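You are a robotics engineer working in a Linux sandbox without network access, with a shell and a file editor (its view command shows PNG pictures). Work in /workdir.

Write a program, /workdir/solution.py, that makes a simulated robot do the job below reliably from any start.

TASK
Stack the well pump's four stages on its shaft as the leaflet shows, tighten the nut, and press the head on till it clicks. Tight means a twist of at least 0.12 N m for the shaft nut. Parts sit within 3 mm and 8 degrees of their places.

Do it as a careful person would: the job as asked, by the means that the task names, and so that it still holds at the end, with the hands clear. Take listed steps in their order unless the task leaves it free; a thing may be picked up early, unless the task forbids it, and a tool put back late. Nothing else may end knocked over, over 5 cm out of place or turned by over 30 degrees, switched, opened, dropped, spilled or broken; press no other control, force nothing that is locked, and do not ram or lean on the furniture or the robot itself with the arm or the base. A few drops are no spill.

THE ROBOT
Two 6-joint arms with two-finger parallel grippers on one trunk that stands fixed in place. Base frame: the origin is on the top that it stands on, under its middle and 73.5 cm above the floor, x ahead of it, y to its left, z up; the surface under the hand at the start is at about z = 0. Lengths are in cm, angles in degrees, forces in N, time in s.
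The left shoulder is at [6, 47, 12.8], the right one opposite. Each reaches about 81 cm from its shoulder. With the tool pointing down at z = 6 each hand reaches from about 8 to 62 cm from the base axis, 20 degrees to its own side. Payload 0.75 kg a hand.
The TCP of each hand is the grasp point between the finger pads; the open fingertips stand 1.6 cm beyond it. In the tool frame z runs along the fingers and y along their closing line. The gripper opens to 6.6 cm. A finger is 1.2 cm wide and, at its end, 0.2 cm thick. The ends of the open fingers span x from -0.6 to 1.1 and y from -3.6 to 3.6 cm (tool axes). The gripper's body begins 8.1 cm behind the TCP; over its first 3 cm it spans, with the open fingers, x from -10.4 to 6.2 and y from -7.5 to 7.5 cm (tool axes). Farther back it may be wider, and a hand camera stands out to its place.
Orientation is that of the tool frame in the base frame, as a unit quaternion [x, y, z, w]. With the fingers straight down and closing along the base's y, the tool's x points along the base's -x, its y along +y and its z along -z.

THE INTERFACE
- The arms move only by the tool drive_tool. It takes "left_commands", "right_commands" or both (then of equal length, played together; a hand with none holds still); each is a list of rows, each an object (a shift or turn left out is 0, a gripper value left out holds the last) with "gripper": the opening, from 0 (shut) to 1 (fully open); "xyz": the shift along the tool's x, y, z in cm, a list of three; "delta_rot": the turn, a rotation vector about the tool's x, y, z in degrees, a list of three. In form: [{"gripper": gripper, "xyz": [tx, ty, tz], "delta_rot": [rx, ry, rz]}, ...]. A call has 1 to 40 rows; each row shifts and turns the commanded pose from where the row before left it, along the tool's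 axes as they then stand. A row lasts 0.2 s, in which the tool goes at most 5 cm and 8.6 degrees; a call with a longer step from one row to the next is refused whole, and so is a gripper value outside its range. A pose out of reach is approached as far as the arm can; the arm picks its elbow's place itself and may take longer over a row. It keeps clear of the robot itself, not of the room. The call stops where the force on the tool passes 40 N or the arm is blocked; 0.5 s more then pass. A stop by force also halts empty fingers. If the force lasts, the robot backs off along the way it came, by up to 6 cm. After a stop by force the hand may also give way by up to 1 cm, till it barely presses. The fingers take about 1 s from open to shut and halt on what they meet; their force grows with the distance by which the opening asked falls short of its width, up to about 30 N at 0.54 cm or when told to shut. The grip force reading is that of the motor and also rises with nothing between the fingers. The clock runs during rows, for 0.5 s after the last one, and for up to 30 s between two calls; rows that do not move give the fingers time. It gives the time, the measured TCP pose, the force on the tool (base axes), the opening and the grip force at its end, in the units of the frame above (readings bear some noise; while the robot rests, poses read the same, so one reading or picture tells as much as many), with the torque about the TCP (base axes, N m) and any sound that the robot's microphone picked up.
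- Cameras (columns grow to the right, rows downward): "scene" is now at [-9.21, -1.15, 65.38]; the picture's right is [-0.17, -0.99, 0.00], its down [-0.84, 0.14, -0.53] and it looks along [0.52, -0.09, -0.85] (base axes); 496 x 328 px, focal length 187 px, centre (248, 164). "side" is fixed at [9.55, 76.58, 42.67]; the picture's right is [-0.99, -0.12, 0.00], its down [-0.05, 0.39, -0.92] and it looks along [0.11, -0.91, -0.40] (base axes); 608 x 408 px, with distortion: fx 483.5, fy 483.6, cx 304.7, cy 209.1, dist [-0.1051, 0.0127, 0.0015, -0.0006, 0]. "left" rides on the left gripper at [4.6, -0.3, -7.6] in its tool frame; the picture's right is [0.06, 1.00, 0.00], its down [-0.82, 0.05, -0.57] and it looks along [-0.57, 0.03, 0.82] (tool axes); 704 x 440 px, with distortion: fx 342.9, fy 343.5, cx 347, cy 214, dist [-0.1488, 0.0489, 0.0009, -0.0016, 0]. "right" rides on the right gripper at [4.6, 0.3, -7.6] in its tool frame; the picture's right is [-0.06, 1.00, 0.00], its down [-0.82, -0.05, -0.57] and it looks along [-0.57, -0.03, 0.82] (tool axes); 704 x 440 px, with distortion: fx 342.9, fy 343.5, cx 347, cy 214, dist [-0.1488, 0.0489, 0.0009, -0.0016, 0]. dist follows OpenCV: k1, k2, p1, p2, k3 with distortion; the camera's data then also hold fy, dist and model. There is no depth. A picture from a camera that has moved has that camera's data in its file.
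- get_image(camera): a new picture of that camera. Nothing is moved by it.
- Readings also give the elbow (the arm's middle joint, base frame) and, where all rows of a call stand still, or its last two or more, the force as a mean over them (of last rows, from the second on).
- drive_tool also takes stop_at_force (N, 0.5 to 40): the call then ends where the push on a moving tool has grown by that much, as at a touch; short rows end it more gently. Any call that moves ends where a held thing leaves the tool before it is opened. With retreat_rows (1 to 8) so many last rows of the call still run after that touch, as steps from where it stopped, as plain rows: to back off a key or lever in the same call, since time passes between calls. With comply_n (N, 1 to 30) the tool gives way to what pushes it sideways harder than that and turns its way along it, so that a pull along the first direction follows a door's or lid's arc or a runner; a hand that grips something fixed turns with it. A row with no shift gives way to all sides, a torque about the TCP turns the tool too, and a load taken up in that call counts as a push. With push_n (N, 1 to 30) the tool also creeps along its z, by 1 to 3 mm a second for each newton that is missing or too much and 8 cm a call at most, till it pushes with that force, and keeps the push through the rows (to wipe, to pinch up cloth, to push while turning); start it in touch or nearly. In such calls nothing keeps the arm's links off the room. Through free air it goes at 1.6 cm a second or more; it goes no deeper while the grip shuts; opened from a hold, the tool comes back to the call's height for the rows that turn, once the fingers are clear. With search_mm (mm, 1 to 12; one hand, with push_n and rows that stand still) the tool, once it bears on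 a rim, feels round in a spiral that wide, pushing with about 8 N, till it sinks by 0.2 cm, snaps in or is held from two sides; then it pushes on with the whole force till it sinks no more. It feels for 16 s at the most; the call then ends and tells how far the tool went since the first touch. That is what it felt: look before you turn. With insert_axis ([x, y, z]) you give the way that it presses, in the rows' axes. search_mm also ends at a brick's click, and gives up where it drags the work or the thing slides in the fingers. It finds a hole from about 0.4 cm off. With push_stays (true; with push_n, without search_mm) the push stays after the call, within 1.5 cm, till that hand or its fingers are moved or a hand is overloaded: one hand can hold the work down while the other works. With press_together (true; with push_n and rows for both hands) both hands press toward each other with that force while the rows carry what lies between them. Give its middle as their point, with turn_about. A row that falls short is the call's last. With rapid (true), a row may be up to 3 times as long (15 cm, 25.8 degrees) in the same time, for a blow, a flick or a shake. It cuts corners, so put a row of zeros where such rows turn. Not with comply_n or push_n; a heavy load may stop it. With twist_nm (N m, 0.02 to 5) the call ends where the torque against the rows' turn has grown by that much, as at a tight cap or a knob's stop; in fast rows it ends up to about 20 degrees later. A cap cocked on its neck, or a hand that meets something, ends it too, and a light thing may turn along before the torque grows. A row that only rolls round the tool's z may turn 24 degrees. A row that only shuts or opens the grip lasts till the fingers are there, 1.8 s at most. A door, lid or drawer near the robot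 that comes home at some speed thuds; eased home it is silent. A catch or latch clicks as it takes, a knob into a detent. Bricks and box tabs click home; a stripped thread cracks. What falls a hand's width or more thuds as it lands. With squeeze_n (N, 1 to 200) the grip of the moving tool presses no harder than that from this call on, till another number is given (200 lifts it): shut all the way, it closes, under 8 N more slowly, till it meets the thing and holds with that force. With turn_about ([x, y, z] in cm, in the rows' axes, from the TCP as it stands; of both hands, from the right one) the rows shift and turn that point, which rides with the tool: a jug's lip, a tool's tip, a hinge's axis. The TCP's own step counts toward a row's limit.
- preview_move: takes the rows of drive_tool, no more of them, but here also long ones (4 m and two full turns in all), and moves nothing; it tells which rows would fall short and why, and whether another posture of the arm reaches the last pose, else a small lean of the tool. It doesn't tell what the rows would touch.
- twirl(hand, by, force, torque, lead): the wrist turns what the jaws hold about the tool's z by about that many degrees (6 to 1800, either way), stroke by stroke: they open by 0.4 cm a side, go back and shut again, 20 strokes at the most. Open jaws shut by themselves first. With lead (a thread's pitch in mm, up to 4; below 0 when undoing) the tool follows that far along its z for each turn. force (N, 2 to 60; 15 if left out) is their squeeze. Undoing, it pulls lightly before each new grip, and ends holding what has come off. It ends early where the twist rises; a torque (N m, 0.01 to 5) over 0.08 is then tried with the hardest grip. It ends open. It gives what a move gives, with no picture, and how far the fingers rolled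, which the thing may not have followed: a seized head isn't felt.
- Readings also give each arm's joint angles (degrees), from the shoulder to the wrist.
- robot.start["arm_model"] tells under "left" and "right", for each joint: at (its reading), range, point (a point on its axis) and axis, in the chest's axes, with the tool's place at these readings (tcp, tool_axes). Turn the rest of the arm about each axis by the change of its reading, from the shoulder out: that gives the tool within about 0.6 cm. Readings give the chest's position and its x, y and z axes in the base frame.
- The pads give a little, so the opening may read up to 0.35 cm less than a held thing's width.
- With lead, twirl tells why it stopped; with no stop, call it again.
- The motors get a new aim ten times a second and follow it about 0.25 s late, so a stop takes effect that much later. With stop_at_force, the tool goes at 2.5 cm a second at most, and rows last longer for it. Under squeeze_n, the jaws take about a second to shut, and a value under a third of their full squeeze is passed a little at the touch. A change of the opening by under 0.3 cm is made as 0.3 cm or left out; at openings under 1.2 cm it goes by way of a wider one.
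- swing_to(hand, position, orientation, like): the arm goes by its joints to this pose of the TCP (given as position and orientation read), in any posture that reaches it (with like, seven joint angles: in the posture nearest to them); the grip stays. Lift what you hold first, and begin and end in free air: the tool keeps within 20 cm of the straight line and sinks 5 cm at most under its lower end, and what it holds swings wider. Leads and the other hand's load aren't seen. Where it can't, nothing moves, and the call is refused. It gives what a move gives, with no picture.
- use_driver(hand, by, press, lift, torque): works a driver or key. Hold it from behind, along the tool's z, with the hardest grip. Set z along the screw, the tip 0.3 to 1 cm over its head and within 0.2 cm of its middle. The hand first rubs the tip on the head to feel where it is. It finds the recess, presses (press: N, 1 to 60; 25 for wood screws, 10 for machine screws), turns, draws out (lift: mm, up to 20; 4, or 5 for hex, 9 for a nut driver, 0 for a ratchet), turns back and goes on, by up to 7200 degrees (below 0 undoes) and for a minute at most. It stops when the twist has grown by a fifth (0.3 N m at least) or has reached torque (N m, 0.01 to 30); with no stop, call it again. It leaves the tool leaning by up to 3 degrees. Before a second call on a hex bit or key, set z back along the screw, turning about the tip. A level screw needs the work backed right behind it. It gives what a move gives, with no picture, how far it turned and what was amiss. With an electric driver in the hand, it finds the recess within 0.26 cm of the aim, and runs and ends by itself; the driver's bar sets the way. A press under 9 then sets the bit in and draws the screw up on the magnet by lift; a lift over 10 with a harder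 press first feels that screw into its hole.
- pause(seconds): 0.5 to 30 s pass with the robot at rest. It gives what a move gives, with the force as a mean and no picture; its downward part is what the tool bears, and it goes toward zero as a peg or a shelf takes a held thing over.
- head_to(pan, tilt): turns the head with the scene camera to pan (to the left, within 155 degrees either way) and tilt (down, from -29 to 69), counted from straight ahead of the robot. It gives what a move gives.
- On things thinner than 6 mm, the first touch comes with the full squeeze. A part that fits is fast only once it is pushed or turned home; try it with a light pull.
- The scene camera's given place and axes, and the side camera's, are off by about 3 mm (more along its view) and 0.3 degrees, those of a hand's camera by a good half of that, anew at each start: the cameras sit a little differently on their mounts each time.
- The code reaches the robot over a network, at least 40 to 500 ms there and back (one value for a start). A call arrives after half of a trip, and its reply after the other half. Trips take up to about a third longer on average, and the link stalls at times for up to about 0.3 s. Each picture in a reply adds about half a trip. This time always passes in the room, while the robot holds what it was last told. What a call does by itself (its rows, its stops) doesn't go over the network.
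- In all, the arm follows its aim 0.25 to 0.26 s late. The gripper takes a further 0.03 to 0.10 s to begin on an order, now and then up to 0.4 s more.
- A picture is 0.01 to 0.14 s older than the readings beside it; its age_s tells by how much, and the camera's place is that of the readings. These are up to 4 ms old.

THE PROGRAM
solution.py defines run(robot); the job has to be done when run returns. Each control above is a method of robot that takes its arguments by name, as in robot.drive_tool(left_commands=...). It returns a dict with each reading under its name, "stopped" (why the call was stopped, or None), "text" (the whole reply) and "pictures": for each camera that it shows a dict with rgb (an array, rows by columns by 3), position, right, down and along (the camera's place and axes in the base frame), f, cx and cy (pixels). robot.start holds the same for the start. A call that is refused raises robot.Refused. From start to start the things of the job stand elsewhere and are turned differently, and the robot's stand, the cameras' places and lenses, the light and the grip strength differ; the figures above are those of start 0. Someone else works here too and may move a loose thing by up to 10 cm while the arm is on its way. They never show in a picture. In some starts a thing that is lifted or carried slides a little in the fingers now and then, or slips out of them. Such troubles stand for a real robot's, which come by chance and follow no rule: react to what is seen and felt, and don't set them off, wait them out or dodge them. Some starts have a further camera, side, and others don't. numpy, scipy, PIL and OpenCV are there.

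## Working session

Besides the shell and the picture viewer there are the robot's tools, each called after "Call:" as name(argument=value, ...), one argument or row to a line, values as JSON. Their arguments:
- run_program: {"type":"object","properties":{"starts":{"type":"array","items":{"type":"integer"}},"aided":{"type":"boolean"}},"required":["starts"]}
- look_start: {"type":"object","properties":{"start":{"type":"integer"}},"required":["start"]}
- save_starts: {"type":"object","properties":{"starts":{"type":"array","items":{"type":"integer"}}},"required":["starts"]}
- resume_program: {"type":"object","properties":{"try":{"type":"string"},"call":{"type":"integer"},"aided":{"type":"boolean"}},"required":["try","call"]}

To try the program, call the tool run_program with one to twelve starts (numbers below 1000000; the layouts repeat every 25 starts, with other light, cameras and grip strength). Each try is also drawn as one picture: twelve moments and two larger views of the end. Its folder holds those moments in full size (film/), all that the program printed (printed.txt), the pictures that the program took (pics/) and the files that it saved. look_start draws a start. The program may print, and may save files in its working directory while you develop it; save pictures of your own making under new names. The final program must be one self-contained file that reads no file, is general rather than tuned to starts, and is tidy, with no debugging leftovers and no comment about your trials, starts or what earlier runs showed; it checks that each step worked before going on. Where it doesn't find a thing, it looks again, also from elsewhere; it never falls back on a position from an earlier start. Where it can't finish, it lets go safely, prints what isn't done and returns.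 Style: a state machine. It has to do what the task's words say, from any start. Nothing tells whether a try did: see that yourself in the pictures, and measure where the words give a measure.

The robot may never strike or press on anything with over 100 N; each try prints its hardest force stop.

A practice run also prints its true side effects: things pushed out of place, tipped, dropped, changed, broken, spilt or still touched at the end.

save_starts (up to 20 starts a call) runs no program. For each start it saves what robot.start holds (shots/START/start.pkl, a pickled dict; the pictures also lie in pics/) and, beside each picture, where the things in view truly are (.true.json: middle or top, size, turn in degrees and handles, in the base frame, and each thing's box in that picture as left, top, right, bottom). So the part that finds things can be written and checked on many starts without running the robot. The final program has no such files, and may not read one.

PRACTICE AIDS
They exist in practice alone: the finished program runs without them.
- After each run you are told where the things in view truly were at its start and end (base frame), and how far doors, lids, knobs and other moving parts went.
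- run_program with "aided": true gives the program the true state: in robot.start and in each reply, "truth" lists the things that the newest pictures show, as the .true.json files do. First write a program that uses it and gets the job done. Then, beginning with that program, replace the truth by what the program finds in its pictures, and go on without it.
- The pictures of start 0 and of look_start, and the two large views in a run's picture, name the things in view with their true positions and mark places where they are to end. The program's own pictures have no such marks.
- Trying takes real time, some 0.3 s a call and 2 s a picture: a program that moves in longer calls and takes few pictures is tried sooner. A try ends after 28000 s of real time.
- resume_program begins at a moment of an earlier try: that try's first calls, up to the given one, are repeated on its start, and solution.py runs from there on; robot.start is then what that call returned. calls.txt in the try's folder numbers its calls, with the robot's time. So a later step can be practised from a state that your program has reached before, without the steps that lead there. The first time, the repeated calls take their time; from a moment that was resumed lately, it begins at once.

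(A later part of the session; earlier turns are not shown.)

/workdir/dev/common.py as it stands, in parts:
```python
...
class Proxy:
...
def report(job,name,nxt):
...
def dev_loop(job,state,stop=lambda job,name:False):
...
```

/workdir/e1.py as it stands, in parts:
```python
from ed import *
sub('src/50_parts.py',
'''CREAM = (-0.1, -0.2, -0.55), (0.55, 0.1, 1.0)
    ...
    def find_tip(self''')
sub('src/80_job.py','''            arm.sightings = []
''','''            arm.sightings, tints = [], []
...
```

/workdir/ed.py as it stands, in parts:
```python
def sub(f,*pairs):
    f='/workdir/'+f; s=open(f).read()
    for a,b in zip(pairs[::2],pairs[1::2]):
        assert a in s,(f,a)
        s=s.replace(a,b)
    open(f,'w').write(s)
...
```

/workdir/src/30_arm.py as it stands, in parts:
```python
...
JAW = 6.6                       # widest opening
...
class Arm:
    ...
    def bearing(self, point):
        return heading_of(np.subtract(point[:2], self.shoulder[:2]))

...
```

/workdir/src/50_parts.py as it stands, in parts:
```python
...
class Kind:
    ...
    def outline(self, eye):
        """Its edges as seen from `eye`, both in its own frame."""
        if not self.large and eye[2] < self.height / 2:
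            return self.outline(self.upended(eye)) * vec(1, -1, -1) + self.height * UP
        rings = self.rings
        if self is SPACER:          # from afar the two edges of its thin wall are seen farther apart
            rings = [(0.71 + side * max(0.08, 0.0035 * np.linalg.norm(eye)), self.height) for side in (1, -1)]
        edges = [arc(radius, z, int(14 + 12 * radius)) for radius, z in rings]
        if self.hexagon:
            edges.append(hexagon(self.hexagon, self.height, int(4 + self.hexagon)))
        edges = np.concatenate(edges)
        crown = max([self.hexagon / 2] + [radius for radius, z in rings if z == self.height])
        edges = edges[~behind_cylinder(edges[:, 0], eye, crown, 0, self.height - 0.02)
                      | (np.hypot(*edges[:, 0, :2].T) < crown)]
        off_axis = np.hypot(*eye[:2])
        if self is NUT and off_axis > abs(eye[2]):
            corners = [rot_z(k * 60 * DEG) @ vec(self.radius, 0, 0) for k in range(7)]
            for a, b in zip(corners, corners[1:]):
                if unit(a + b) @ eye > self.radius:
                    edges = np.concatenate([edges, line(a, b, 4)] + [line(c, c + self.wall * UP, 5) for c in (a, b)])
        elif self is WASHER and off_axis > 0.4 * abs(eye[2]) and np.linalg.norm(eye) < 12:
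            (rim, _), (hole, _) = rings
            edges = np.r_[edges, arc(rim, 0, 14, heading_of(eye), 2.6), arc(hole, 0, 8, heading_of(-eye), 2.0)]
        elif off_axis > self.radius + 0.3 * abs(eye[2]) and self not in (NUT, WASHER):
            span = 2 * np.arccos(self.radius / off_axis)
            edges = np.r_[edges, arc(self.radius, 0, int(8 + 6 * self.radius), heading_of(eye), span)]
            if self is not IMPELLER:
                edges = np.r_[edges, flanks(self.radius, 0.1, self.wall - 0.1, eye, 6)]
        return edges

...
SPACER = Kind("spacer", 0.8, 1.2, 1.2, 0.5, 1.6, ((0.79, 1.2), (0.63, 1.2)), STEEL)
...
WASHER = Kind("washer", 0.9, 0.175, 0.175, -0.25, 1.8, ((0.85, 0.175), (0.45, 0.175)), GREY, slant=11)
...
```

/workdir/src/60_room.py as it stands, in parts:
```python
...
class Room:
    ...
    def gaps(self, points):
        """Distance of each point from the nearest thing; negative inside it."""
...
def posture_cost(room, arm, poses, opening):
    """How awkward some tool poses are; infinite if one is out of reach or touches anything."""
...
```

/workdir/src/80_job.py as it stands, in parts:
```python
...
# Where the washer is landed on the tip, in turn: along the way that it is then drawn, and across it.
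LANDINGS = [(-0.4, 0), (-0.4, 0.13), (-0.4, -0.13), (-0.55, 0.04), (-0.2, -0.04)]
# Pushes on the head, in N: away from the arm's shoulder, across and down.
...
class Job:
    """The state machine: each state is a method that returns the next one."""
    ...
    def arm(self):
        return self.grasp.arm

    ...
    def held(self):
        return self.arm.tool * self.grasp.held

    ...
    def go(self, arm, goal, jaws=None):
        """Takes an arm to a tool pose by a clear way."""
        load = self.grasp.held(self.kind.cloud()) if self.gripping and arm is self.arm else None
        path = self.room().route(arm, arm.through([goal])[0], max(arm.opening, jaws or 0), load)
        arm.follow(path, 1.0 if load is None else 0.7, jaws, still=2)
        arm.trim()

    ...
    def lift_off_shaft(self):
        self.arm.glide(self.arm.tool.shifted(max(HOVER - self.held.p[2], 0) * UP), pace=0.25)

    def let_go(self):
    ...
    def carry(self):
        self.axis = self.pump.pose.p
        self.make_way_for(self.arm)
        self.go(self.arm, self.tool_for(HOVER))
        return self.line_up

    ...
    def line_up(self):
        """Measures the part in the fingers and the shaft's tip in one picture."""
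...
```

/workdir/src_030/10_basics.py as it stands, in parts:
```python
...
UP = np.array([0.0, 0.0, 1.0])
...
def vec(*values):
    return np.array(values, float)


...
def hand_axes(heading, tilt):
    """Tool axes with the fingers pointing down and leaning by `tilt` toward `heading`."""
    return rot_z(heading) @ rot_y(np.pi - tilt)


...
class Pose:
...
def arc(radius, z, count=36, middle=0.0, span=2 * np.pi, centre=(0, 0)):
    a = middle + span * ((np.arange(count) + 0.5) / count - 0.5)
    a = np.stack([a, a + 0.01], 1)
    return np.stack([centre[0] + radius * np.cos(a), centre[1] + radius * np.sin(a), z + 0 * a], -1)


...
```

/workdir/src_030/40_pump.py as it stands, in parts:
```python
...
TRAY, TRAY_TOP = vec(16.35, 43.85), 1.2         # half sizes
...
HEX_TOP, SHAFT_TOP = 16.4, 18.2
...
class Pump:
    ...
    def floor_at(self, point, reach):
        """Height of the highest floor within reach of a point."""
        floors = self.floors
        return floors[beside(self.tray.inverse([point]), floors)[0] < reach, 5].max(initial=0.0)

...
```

```bash
cd /workdir; export OMP_NUM_THREADS=1; python3 - <<'E'
from ed import *
sub('src/50_parts.py','''        edges = [arc(radius, z, int(14 + 12 * radius)) for radius, z in rings]
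''','''        elif self is WASHER and np.linalg.norm(eye) >= 12:
            rings = [(0.89, self.height), (0.44, self.height)]
        edges = [arc(radius, z, int(14 + 12 * radius)) for radius, z in rings]
''')
E
time python3 q38.py | grep RES
```

```text
RES inspect 43 [  0.73  -0.06  -0.03   0.04   0.   202.  ] [  0.06   0.14   0.06   0.04   0.   104.59]
RES    [  0.62  -0.02  -0.07  -0.01   0.   101.  ]
RES    [  0.62   0.12  -0.13   0.03   0.   109.  ]
RES    [  0.63  -0.23  -0.09   0.01   0.   314.  ]
RES    [  0.64  -0.24   0.04   0.04   0.   213.  ]
RES    [  0.65  -0.39  -0.15   0.01   0.   221.  ]
RES dist 43 [ 14.65   0.     0.     0.     0.   202.  ] [  0.24   0.     0.     0.     0.   104.59]
RES    [14.13  0.    0.    0.    0.   14.  ]
RES    [ 14.19   0.     0.     0.     0.   114.  ]
RES    [ 14.28   0.     0.     0.     0.   107.  ]
RES    [14.28  0.    0.    0.    0.    0.  ]
RES    [ 14.3   0.    0.    0.    0.  217. ]
RES held 41 [  0.68  -0.08   0.     0.02  -0.59 205.  ] [  0.06   0.07   0.01   0.05   3.93 105.89]
RES    [  0.48  -0.04  -0.03   0.06  22.79 103.  ]
RES    [  0.52  -0.04   0.01  -0.01  -0.69 314.  ]
RES    [ 0.55 -0.19 -0.01 -0.   -0.32  7.  ]
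RES    [  0.56  -0.12   0.02   0.08  -1.37 222.  ]
RES    [  0.58  -0.08  -0.     0.     4.42 219.  ]
RES swings [-6. -4. -3.  3.  4. 23.]
RES disth 41 [ -9.96   0.     0.     0.     0.   205.  ] [  0.24   0.     0.     0.     0.   105.89]
RES    [-10.57   0.     0.     0.     0.   222.  ]
RES    [-10.46   0.     0.     0.     0.   103.  ]
RES    [-10.37   0.     0.     0.     0.   103.  ]
RES    [-10.28   0.     0.     0.     0.   110.  ]
RES    [-10.23   0.     0.     0.     0.   205.  ]
RES check 42 [  0.63   0.01   0.65   0.     0.   208.5 ] [  0.08   0.07   0.75   0.     0.   108.87]
RES    [  0.   0.   0.   0.   0. 314.]
RES    [  0.   0.   0.   0.   0. 314.]
RES    [  0.   0.   0.   0.   0. 314.]
RES    [  0.42  -0.31   4.19   0.     0.   222.  ]
RES    [  0.45   0.04   1.58   0.     0.   217.  ]
real	0m52.712s
user	0m52.421s
sys	0m0.394s
```

```bash
cd /workdir; export OMP_NUM_THREADS=1; python3 - <<'E'
from ed import *
sub('src/50_parts.py','''        rings = self.rings
        if self is SPACER:          # from afar the two edges of its thin wall are seen farther apart
            rings = [(0.71 + side * max(0.08, 0.0035 * np.linalg.norm(eye)), self.height) for side in (1, -1)]
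        elif self is WASHER and np.linalg.norm(eye) >= 12:
''','''        rings, distance = self.rings, np.linalg.norm(eye)
        if self is SPACER:          # from afar the two edges of a thin ring are seen farther apart
            rings = [(0.71 + side * max(0.08, 0.0035 * distance), self.height) for side in (1, -1)]
        elif self is WASHER and distance >= 12:
''','and np.linalg.norm(eye) < 12:','and distance < 12:')
sub('src/80_job.py','LANDINGS','WASHER_TRIALS')
E
cat q26.py; cat q27.py; sed -n 136,155p src/70_search.py; cat dev/common.py dev/f.py dev/n5.py
```

```text
exec(open('/workdir/env.py').read())
import multiprocessing as mp, re
COL={r:ref for r,ref,_ in pickle.load(open('col.pkl','rb'))}
def f(r):
    L=undump(r); out=[]; s=int(re.search(r'start(\d+)',r).group(1))
    for l in L:
        if l['state']=='check':
            p=COL[r][l['side']][1]; l['tint']=p/p.mean(); d=l['done']
            for dd in (d,d+1):
                if dd>16: continue
                v=mkview(l); pump=mkpump(l,s); pump.built=d; k,seat=STACK[d]
                pump.follow(v,1.5,(k.radius+.15,seat,seat+k.height+.9)); k,seat=STACK[dd]
                SC.clear(); P=find_on_shaft(v,pump,k,seat); out.append((k.name,dd==d,P.score if P else SC[0][0],SC[0][1],r[5:17],l['n']))
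    return out
SC=[]; _oc=Part.off_colour
def oc(s,v): o=_oc(s,v); SC.append((s.score-o*(3 if s.kind is WASHER else 1),o)); return o
Part.off_colour=oc
with mp.Pool(2) as p: R=sum(p.map(f,[r for r in COL if COL[r] and '023' not in r],1),[])
for k in KINDS:
    for pres in (True,False):
        x=sorted([o for o in R if o[0]==k.name and o[1]==pres],key=lambda o:o[2]*(1 if pres else -1))
        print(k.name,pres,len(x),'med %.2f'%np.median([o[2] for o in x]),[('%.2f %.2f'%o[2:4],o[4][-3:],o[5]) for o in x[:4]])
exec(open('/workdir/env.py').read())
import multiprocessing as mp, re
COL={r:ref for r,ref,_ in pickle.load(open('col.pkl','rb'))}
def f(r):
    L=undump(r); out=[]; s=int(re.search(r'start(\d+)',r).group(1))
    for i,l in enumerate(L):
        if l['state']=='inspect' and not l['part'].kind.large:
            p=COL[r][l['side']][1]; l['tint']=p/p.mean(); d=l['done']
            v=mkview(l); pump=mkpump(l,s); k=STACK[d][0]; P=Part(l['part'].kind,l['part'].pose); m=P.middle
            F=[q for q in find_parts(v,pump,Room(pump,arms,[]),m,8,P) if dist(q.middle,m)<2.5]
            nxt=[x['state'] for x in L[i+1:i+4] if x['state']!='inspect'][:1]
            out.append((k.name,[(q.kind.name,round(float(q.score),2),round(float(q.off_colour(v)),2)) for q in F],r[5:17],l['n'],nxt))
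    return out
rs=[r for r in COL if COL[r] and ('029' in r or '024' in r)]
with mp.Pool(2) as p: R=sum(p.map(f,rs,1),[])
for k in KINDS:
    x=[o for o in R if o[0]==k.name]
    if not x: continue
    good=sorted([o for o in x if o[1] and o[1][0][0]==k.name],key=lambda o:o[1][0][1]); bad=[o for o in x if o not in good]
    print('RES',k.name,len(x),'med',np.median([o[1][0][1] for o in good]),[(o[1][0][1:],o[2][-3:],o[3]) for o in good[:5]])
    for o in bad: print('RES   BAD',o)
    return distinct(parts)


def find_on_shaft(view, pump, kind, seat):
    """A part that sits on the shaft at its seat or has stuck above it, or None."""
    if seat + kind.height < HEX_TOP:
        view.mask(pump.pose(cylinder(0.62, seat + kind.height + 0.3, HEX_TOP)))
    if kind is WASHER:
        view.mask(pump.pose(cylinder(0.4, seat + 0.6, SHAFT_TOP)))
    for low, high, least in ((seat - 0.3, seat + 1.0, 0.35), (seat + 1.0, SHAFT_TOP + 0.3, 0.5)):
        part = Part(kind, Pose(pump.at(low), pump.pose.R))
        part.best_of(view, [Pose(pump.at(z), pump.pose.R @ rot_z(spin * DEG)) for z in np.arange(low, high, 0.1)
                            for spin in range(0, 60 if kind.hexagon else 1, 6)], 1.5)
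        part.refine(view, part.pose, Pose(part.pose.p), (0.08, 0.08, 0.2, 2 * DEG, 2 * DEG, 5 * DEG))
        part.score -= part.off_colour(view) * (3 if kind is WASHER else 1)    # the bush has the washer's outline
        if part.score > least:
            return part
    return None




import pickle, time, io, traceback, os
np.set_printoptions(suppress=True, linewidth=200)
KINDS_T={'stage impeller':IMPELLER,'steel spacer':SPACER,'stage diffuser':DIFFUSER,'bronze bush':BUSH,'bearing spider':SPIDER,'shaft washer':WASHER,'shaft nut':NUT}
class Proxy:
    def __init__(s,robot,n=0,start=None):
        s._r=robot; s.n=n; s.start=start or robot.start; s.Refused=robot.Refused; s.last=robot.start
    def __getattr__(s,name):
        f=getattr(s._r,name)
        def g(**k):
            s.n+=1
            r=f(**k); s.last=r
            t=r.get('text','')
            if r.get('stopped') or 'short' in t or r.get('sound') or 'sound' in t or 'hear' in t: print('   !call',s.n,name,r.get('stopped'),'|',t[:130].replace('\n',' '),'|',[l for l in t.split('\n') if 'sound' in l or 'hear' in l or 'short' in l][:3])
            return r
        return g
class Pk(pickle.Pickler):
    def persistent_id(s,o):
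        if isinstance(o,Proxy) or type(o).__name__=='Fake': return 'robot'
        if isinstance(o,Kind): return 'g:'+o.name.upper()
        if isinstance(o,type) and globals().get(o.__name__) is o and o.__module__==Job.__module__: return 'g:'+o.__name__
class Upk(pickle.Unpickler):
    def persistent_load(s,i): return s.robot if i=='robot' else globals()[i[2:]]
def dump(o,path):
    with open(path,'wb') as f: Pk(f).dump(o)
def undump(path,robot=None):
    u=Upk(open(path,'rb')); u.robot=robot; return u.load()
LOG=[]; NOW={}
_look=Arm.look
def look(self):
    v=_look(self); j=NOW.get('job')
    LOG.append(dict(state=NOW.get('state'),done=j.done,n=self.robot.n,side=self.side,joints=v.joints,opening=v.opening,errors=self.errors.copy(),open=v.open>0,
        pic=dict(rgb=v.rgb,f=v.focal[0],fy=v.focal[1],cx=v.centre[0],cy=v.centre[1],dist=v.lens,position=v.pose.p,right=v.pose.R[:,0],down=v.pose.R[:,1],along=v.pose.R[:,2]),
        tint=self.tint,tool=self.tool,pump=j.pump.pose,tray=j.pump.tray,leaflet=j.pump.leaflet,part=j.part and Part(j.part.kind,j.part.pose),held=j.grasp and j.grasp.held,truth=self.reply.get('truth')))
    return v
Arm.look=look
def true_parts(T):
    parts=[]
    for t in T:
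        k=KINDS_T.get(t['name'],HEAD); c=np.array(t['centre']); tilt=t['tilt']
        R=rot_z(t['yaw']*DEG)
        if 60<tilt<120: R=rot_y(-np.pi/2)
        elif 3<tilt<60: R=rot_y(tilt*DEG*np.sign(c[0]-35))@R
        parts.append(Part(k,Pose(c-R[:,2]*k.height/2,R)))
    return parts
def near_truth(job,p):
    T=[t for t in job.robot.last.get('truth') or [] if KINDS_T.get(t['name'],HEAD) is job.part.kind]
    if not T: return ''
    t=min(T,key=lambda t:dist(t['centre'],p)); return f"truth {t['centre']} yaw {t['yaw']} tilt {t['tilt']}"
def report(job,name,nxt):
    P=job.part; g=job.grasp
    if name=='survey': print('   ',' '.join('%s%s(%.1f,%.1f,%.1f)%.2f'%(p.kind.name[:3],'L'*int(p.lying),*p.middle,p.score) for p in job.loose),'looks',sum(l['state']=='survey' for l in LOG))
    if name=='calibrate': print('   pump',job.pump.pose.p.round(2),[(len(a.sightings),(a.errors[:6]/DEG).round(1),a.errors[6:9].round(1)) for a in job.arms])
    if not g or not P: return
    if name in ('inspect','line_up','check'):
        print('  ',P.kind.name,g.arm.side,'mid',P.middle.round(2),'yaw %.0f lean %.1f sc %.2f'%(heading_of(P.pose.R[:,0])/DEG,P.lean/DEG,P.score),
              'tooltilt %.0f'%(np.arctan2(-g.held.R[0,2],-g.held.R[2,2])/DEG), *(('axis',(job.axis-job.pump.pose.p).round(2),'pad',g.held.inverse(PAD).round(2)) if name=='line_up' else ('rise %.2f'%(P.pose.p[2]-job.seat),) if name=='check' else ()))
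    if name=='pick': print('   open',job.arm.opening,'force',job.arm.reply[job.arm.side+'_finger_force'],'pad in part',g.held.inverse(PAD).round(2))
def spy(cls,name,after):
    f=getattr(cls,name)
    def g(self,*a,**k):
        try: return f(self,*a,**k)
        finally: after(self,*a,**k)
    g.__name__=name; setattr(cls,name,g)
def foot(): j=NOW['job']; return (j.held.p-j.axis).round(2)
spy(Arm,'glide',lambda s,*a,**k: NOW['state'] in('lower','hang_washer') and print('    %s'%('g' if len(a)<4 else 'WIGGLE'),foot(),s.opening))
spy(Arm,'push',lambda s,q,p,f: print('    push',f.round(1),foot(),'lean %.1f'%(np.arccos(NOW['job'].held.axis[2])/DEG),s.heard))
_rest=Arm.rest
def rest(s):
    if NOW.get('state')!='clear_view': print('    before rest: M',s.reply[s.side+'_moment'],'F',s.reply[s.side+'_ft_force'],'q5 %.1f'%(s.joints[5]/DEG),s.opening)
    _rest(s)
Arm.rest=rest
spy(Arm,'roll',lambda s,a,*r,**k: print('    tw %.2f %.2f q5 %.0f'%(s.twist,s.opening,s.joints[5]/DEG),(s.tool(PAD)-NOW['job'].axis).round(2)) if 0<a<0.2 else a>0 and print('    roll',(s.tool(PAD*UP)-NOW['job'].axis).round(2),'q5 %.0f'%(s.joints[5]/DEG),s.opening,s.reply[s.side+'_finger_force'],s.reply[s.side+'_moment']))
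_follow=Pump.follow
def follow(s,view,reach,cover=None):
    ok=_follow(s,view,reach,cover); o=s.pose.offset_from(s.tray); print('    follow',reach,ok,o[:2].round(2),'yaw %.1f'%(o[5]/DEG)); return ok
Pump.follow=follow
_examine=Job.examine
def short_name(p): return '%s%s(%.1f,%.1f,%.1f)%.2f'%(p.kind.name[:3],'L'*int(p.lying),*p.middle,p.score)
def examine(s,view,part):
    a=short_name(part); r=_examine(s,view,part); print('    examine',a,'->',*map(short_name,r),'' if view else 'NO VIEW'); return r
Job.examine=examine
def dev_loop(job,state,stop=lambda job,name:False):
    NOW['job']=job; t0=time.time(); short=[]; _sb=Job.setback
    def sb(s,why,then): short.append('%d%s/%s: %s'%(s.done,s.kind.name[:3],NOW['state'],str(why)[:70])); return _sb(s,why,then)
    Job.setback=sb
    try:
        while state:
            name=state.__name__; NOW['state']=name
            for a in job.arms: a.reply={k:v for k,v in a.reply.items() if k!='pictures'}
            if name in('choose','lower','hang_washer','tighten','torque_up','recover','survey','pick'): dump((job,name,job.robot.n),'ck_%04d_%s_%d.pkl'%(job.robot.n,name,job.done))
            if stop(job,name): break
            print('[%d] t=%.0f real=%.0f %s %d'%(job.robot.n,job.robot.last.get('t',0),time.time()-t0,name,job.done))
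            state=job.advance(state); report(job,name,state)
    except Exception: print(traceback.format_exc()[-900:])
    for l in LOG: l['pic']['rgb']=cv2.imencode('.png',l['pic']['rgb'])[1]; l['open']=np.packbits(l['open'])
    dump(LOG,'log.pkl'); print('END done',job.done,'real %.0f'%(time.time()-t0),short)
def resume(robot,path):
    px=Proxy(robot); job,name,n=undump(path,px); px.n=n; job.robot=px
    return job,getattr(job,name)
def run(robot):
    global print
    import builtins
    f=open('log.txt','w')
    def print(*a,**k):
        builtins.print(*a,file=f,flush=True)
        if a and a[0]=='END done': builtins.print(*[str(x)[:300] for x in a])
    job=Job(Proxy(robot)); dev_loop(job,job.clear_view)
def run(robot):
    global print
    import builtins
    f=open('log.txt','w')
    def print(*a,**k):
        builtins.print(*a,file=f,flush=True)
        if a and a[0]=='END done': builtins.print(*[str(x)[:300] for x in a])
    job=Job(Proxy(robot)); job.done=15; job.sought=[NUT]
    def stop(j,n):
        if n in('torque_up','next_part','tighten'): print('   TRUTH',near_truth(j,j.part.middle))
        return n=='next_part'
    dev_loop(job,job.clear_view,stop)
```

```bash
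cd /workdir; export OMP_NUM_THREADS=1; time timeout 550 python3 q26.py | grep -v follow | tail -20
```

```text
 [-0.08 -0.09] yaw 0.1
impeller True 92 med 0.75 [('0.60 0.16', '122', 271), ('0.62 0.13', '109', 276), ('0.62 0.09', '120', 286), ('0.62 0.11', '123', 352)]
impeller False 69 med 0.03 [('0.14 0.16', '215', 166), ('0.13 0.18', '215', 241), ('0.10 0.18', '204', 160), ('0.10 0.19', '202', 174)]
spacer True 93 med 0.54 [('-0.36 0.36', '123', 237), ('-0.36 0.36', '204', 131), ('0.36 0.00', '204', 133), ('0.43 0.00', '122', 222)]
spacer False 92 med 0.23 [('0.34 0.00', '102', 291), ('0.32 0.00', '101', 278), ('0.30 0.00', '114', 274), ('0.29 0.00', '111', 196)]
diffuser True 93 med 0.56 [('0.44 0.00', '217', 398), ('0.47 0.00', '120', 339), ('0.48 0.00', '101', 395), ('0.48 0.00', '217', 422)]
diffuser False 93 med 0.26 [('0.35 0.00', '204', 135), ('0.34 0.00', '204', 133), ('0.31 0.00', '219', 264), ('0.31 0.00', '202', 226)]
bush True 21 med 0.61 [('0.46 0.00', '213', 417), ('0.50 0.00', '103', 427), ('0.52 0.00', '109', 451), ('0.55 0.00', '114', 470)]
bush False 24 med -0.13 [('0.00 0.40', '222', 389), ('-0.06 0.40', '217', 402), ('-0.07 0.40', '123', 398), ('-0.08 0.40', '217', 400)]
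spider True 21 med 0.66 [('0.62 0.00', '219', 473), ('0.63 0.00', '107', 458), ('0.63 0.00', '215', 442), ('0.64 0.00', '114', 493)]
spider False 21 med 0.17 [('0.25 0.00', '212', 394), ('0.25 0.00', '110', 390), ('0.23 0.00', '116', 454), ('0.22 0.00', '111', 415)]
washer True 21 med 0.60 [('0.42 0.00', '222', 465), ('0.45 0.00', '217', 489), ('0.49 0.00', '202', 476), ('0.50 0.00', '103', 495)]
washer False 21 med -0.04 [('0.26 0.16', '221', 425), ('0.13 0.18', '215', 442), ('0.12 0.21', '107', 458), ('0.12 0.20', '101', 447)]
nut True 73 med 0.74 [('0.35 0.00', '123', 498), ('0.50 0.00', '110', 486), ('0.52 0.24', '213', 527), ('0.53 0.26', '116', 573)]
nut False 21 med -0.08 [('0.00 0.40', '215', 459), ('-0.02 0.40', '107', 478), ('-0.05 0.40', '221', 454), ('-0.06 0.40', '122', 437)]
head True 24 med 0.70 [('0.51 0.00', '110', 536), ('0.67 0.00', '120', 677), ('0.67 0.00', '110', 540), ('0.68 0.00', '110', 574)]
head False 73 med -0.15 [('0.12 0.17', '215', 504), ('0.10 0.18', '212', 453), ('0.10 0.16', '107', 499), ('0.09 0.20', '213', 488)]
real	0m52.738s
user	1m39.962s
sys	0m1.508s
```

```bash
cd /workdir; export OMP_NUM_THREADS=1; cat > dev/w1.py <<'E'
def run(robot):
    global print
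    import builtins,re
    f=open('log.txt','w')
    def print(*a,**k):
        builtins.print(*a,file=f,flush=True)
        if a and a[0] in('END done','RES'): builtins.print(*[str(x)[:400] for x in a])
    S=int(re.search(r'start(\d+)',os.getcwd()).group(1))
    job=Job(Proxy(robot)); job.done=14; job.sought=[WASHER]
    keep=list(WASHER_TRIALS); res=[]
    def experiment():
        for t in [(-0.4,0),(-0.55,0),(-0.2,0),(-0.4,.13),(-0.4,-.13),(-0.4,0.25),(-0.4,-0.25),(-0.7,0),(0,0)]:
            WASHER_TRIALS[:]=[t]; NOW['state']='hang_washer'
            try: job.hang_washer(); ok=1
            except Trouble as e: ok=0
            res.append('%s:%d(%.2f)'%(t,ok,job.held.p[2]-SHAFT_TOP))
            job.lift_off_shaft(); job.carry(); NOW['state']='line_up'; job.line_up(); report(job,'line_up',None)
        return drop
    def drop():
        print('RES',*res); WASHER_TRIALS[:]=keep; Job.hang_washer=hw
        room=job.room(); arm=job.arm; rng=np.random.default_rng(S)
        for _ in range(400):
            p=job.pump.pose.p+vec(rng.uniform(-15,12),rng.uniform(8,50),0); p[2]=job.pump.floor_at(p,1.0)
            if (p[2]>1)!=(S%2==0) or p[2]>TRAY_TOP+0.05: continue
            if room.gaps(p[None]+4.5*UP).min()<3 : continue
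            goal=Pose(p+2.5*UP,hand_axes(arm.bearing(p),0))
            if posture_cost(room,arm,[goal],JAW)<np.inf: break
        print('RES drop at',p.round(1))
        job.go(arm,goal); job.let_go(); job.search_from=p; job.loose=[]
        return job.survey
    hw=Job.hang_washer
    def hang_washer(self): 
        Job.hang_washer=hw
        return experiment
    Job.hang_washer=hang_washer
    dev_loop(job,job.clear_view,lambda j,n: n=='next_part')
E
timeout 500 python3 dry.py 0 6 14 2>&1 | grep -v follow | tail -15; ./build.sh dev/common.py dev/w1.py; grep -n "def floor_at" -A12 src/40_pump.py; grep -n "TRAY_TOP =" src/*
```

```text
0 -10 survey26(17/17)[] ir36 sr32 dl36 ir32 sr10 dr16 ir16 sl36 dr10 ir32 sl36 dr-0 br36 sr16 wl22 nr16 Tr0 hr16 sim 767 calls 381 pics 93 cpu 24
6 5 survey28(17/17)[] ir36 sl32 dl36 il22 sl16 dl28 il16 sl16 dr28 il16 sl28 dr28 bl-20 sr32 wl-0 nl16 Tl0 hr32 sim 791 calls 385 pics 95 cpu 25
14 -15 survey25(17/17)[] ir36 sr32 dr36 ir32 sr16 dr22 ir16 sr48 dr16 ir16 sl-59 dr32 bl59 sr16 wl36 nr16 Tr0 hr16 sim 765 calls 378 pics 92 cpu 27
2072 solution.py
76:    def floor_at(self, point, reach):
77-        """Height of the highest floor within reach of a point."""
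78-        floors = self.floors
79-        return floors[beside(self.tray.inverse([point]), floors)[0] < reach, 5].max(initial=0.0)
80-
81-    def plate_edges(self, eye):
82-        edges = np.concatenate([plate_outline(eye, 20)]
83-                               + [arc(0.36, BOLT_TOP, 8, heading_of(-eye), 4.4, BOLT * c) for c in CORNERS])
84-        return unhidden(edges, eye, [(BARREL + 0.3, 0, self.shoulder + 1.8), (0.9, 0, SHAFT_TOP + 0.3)])
85-
86-    def rim_edges(self, eye):
87-        return unhidden(arc(BARREL, self.shoulder, 32, heading_of(-eye), 3.8), eye, [(0.9, 0, SHAFT_TOP + 0.3)])
88-
src/40_pump.py:3:TRAY, TRAY_TOP = vec(16.35, 43.85), 1.2         # half sizes
```

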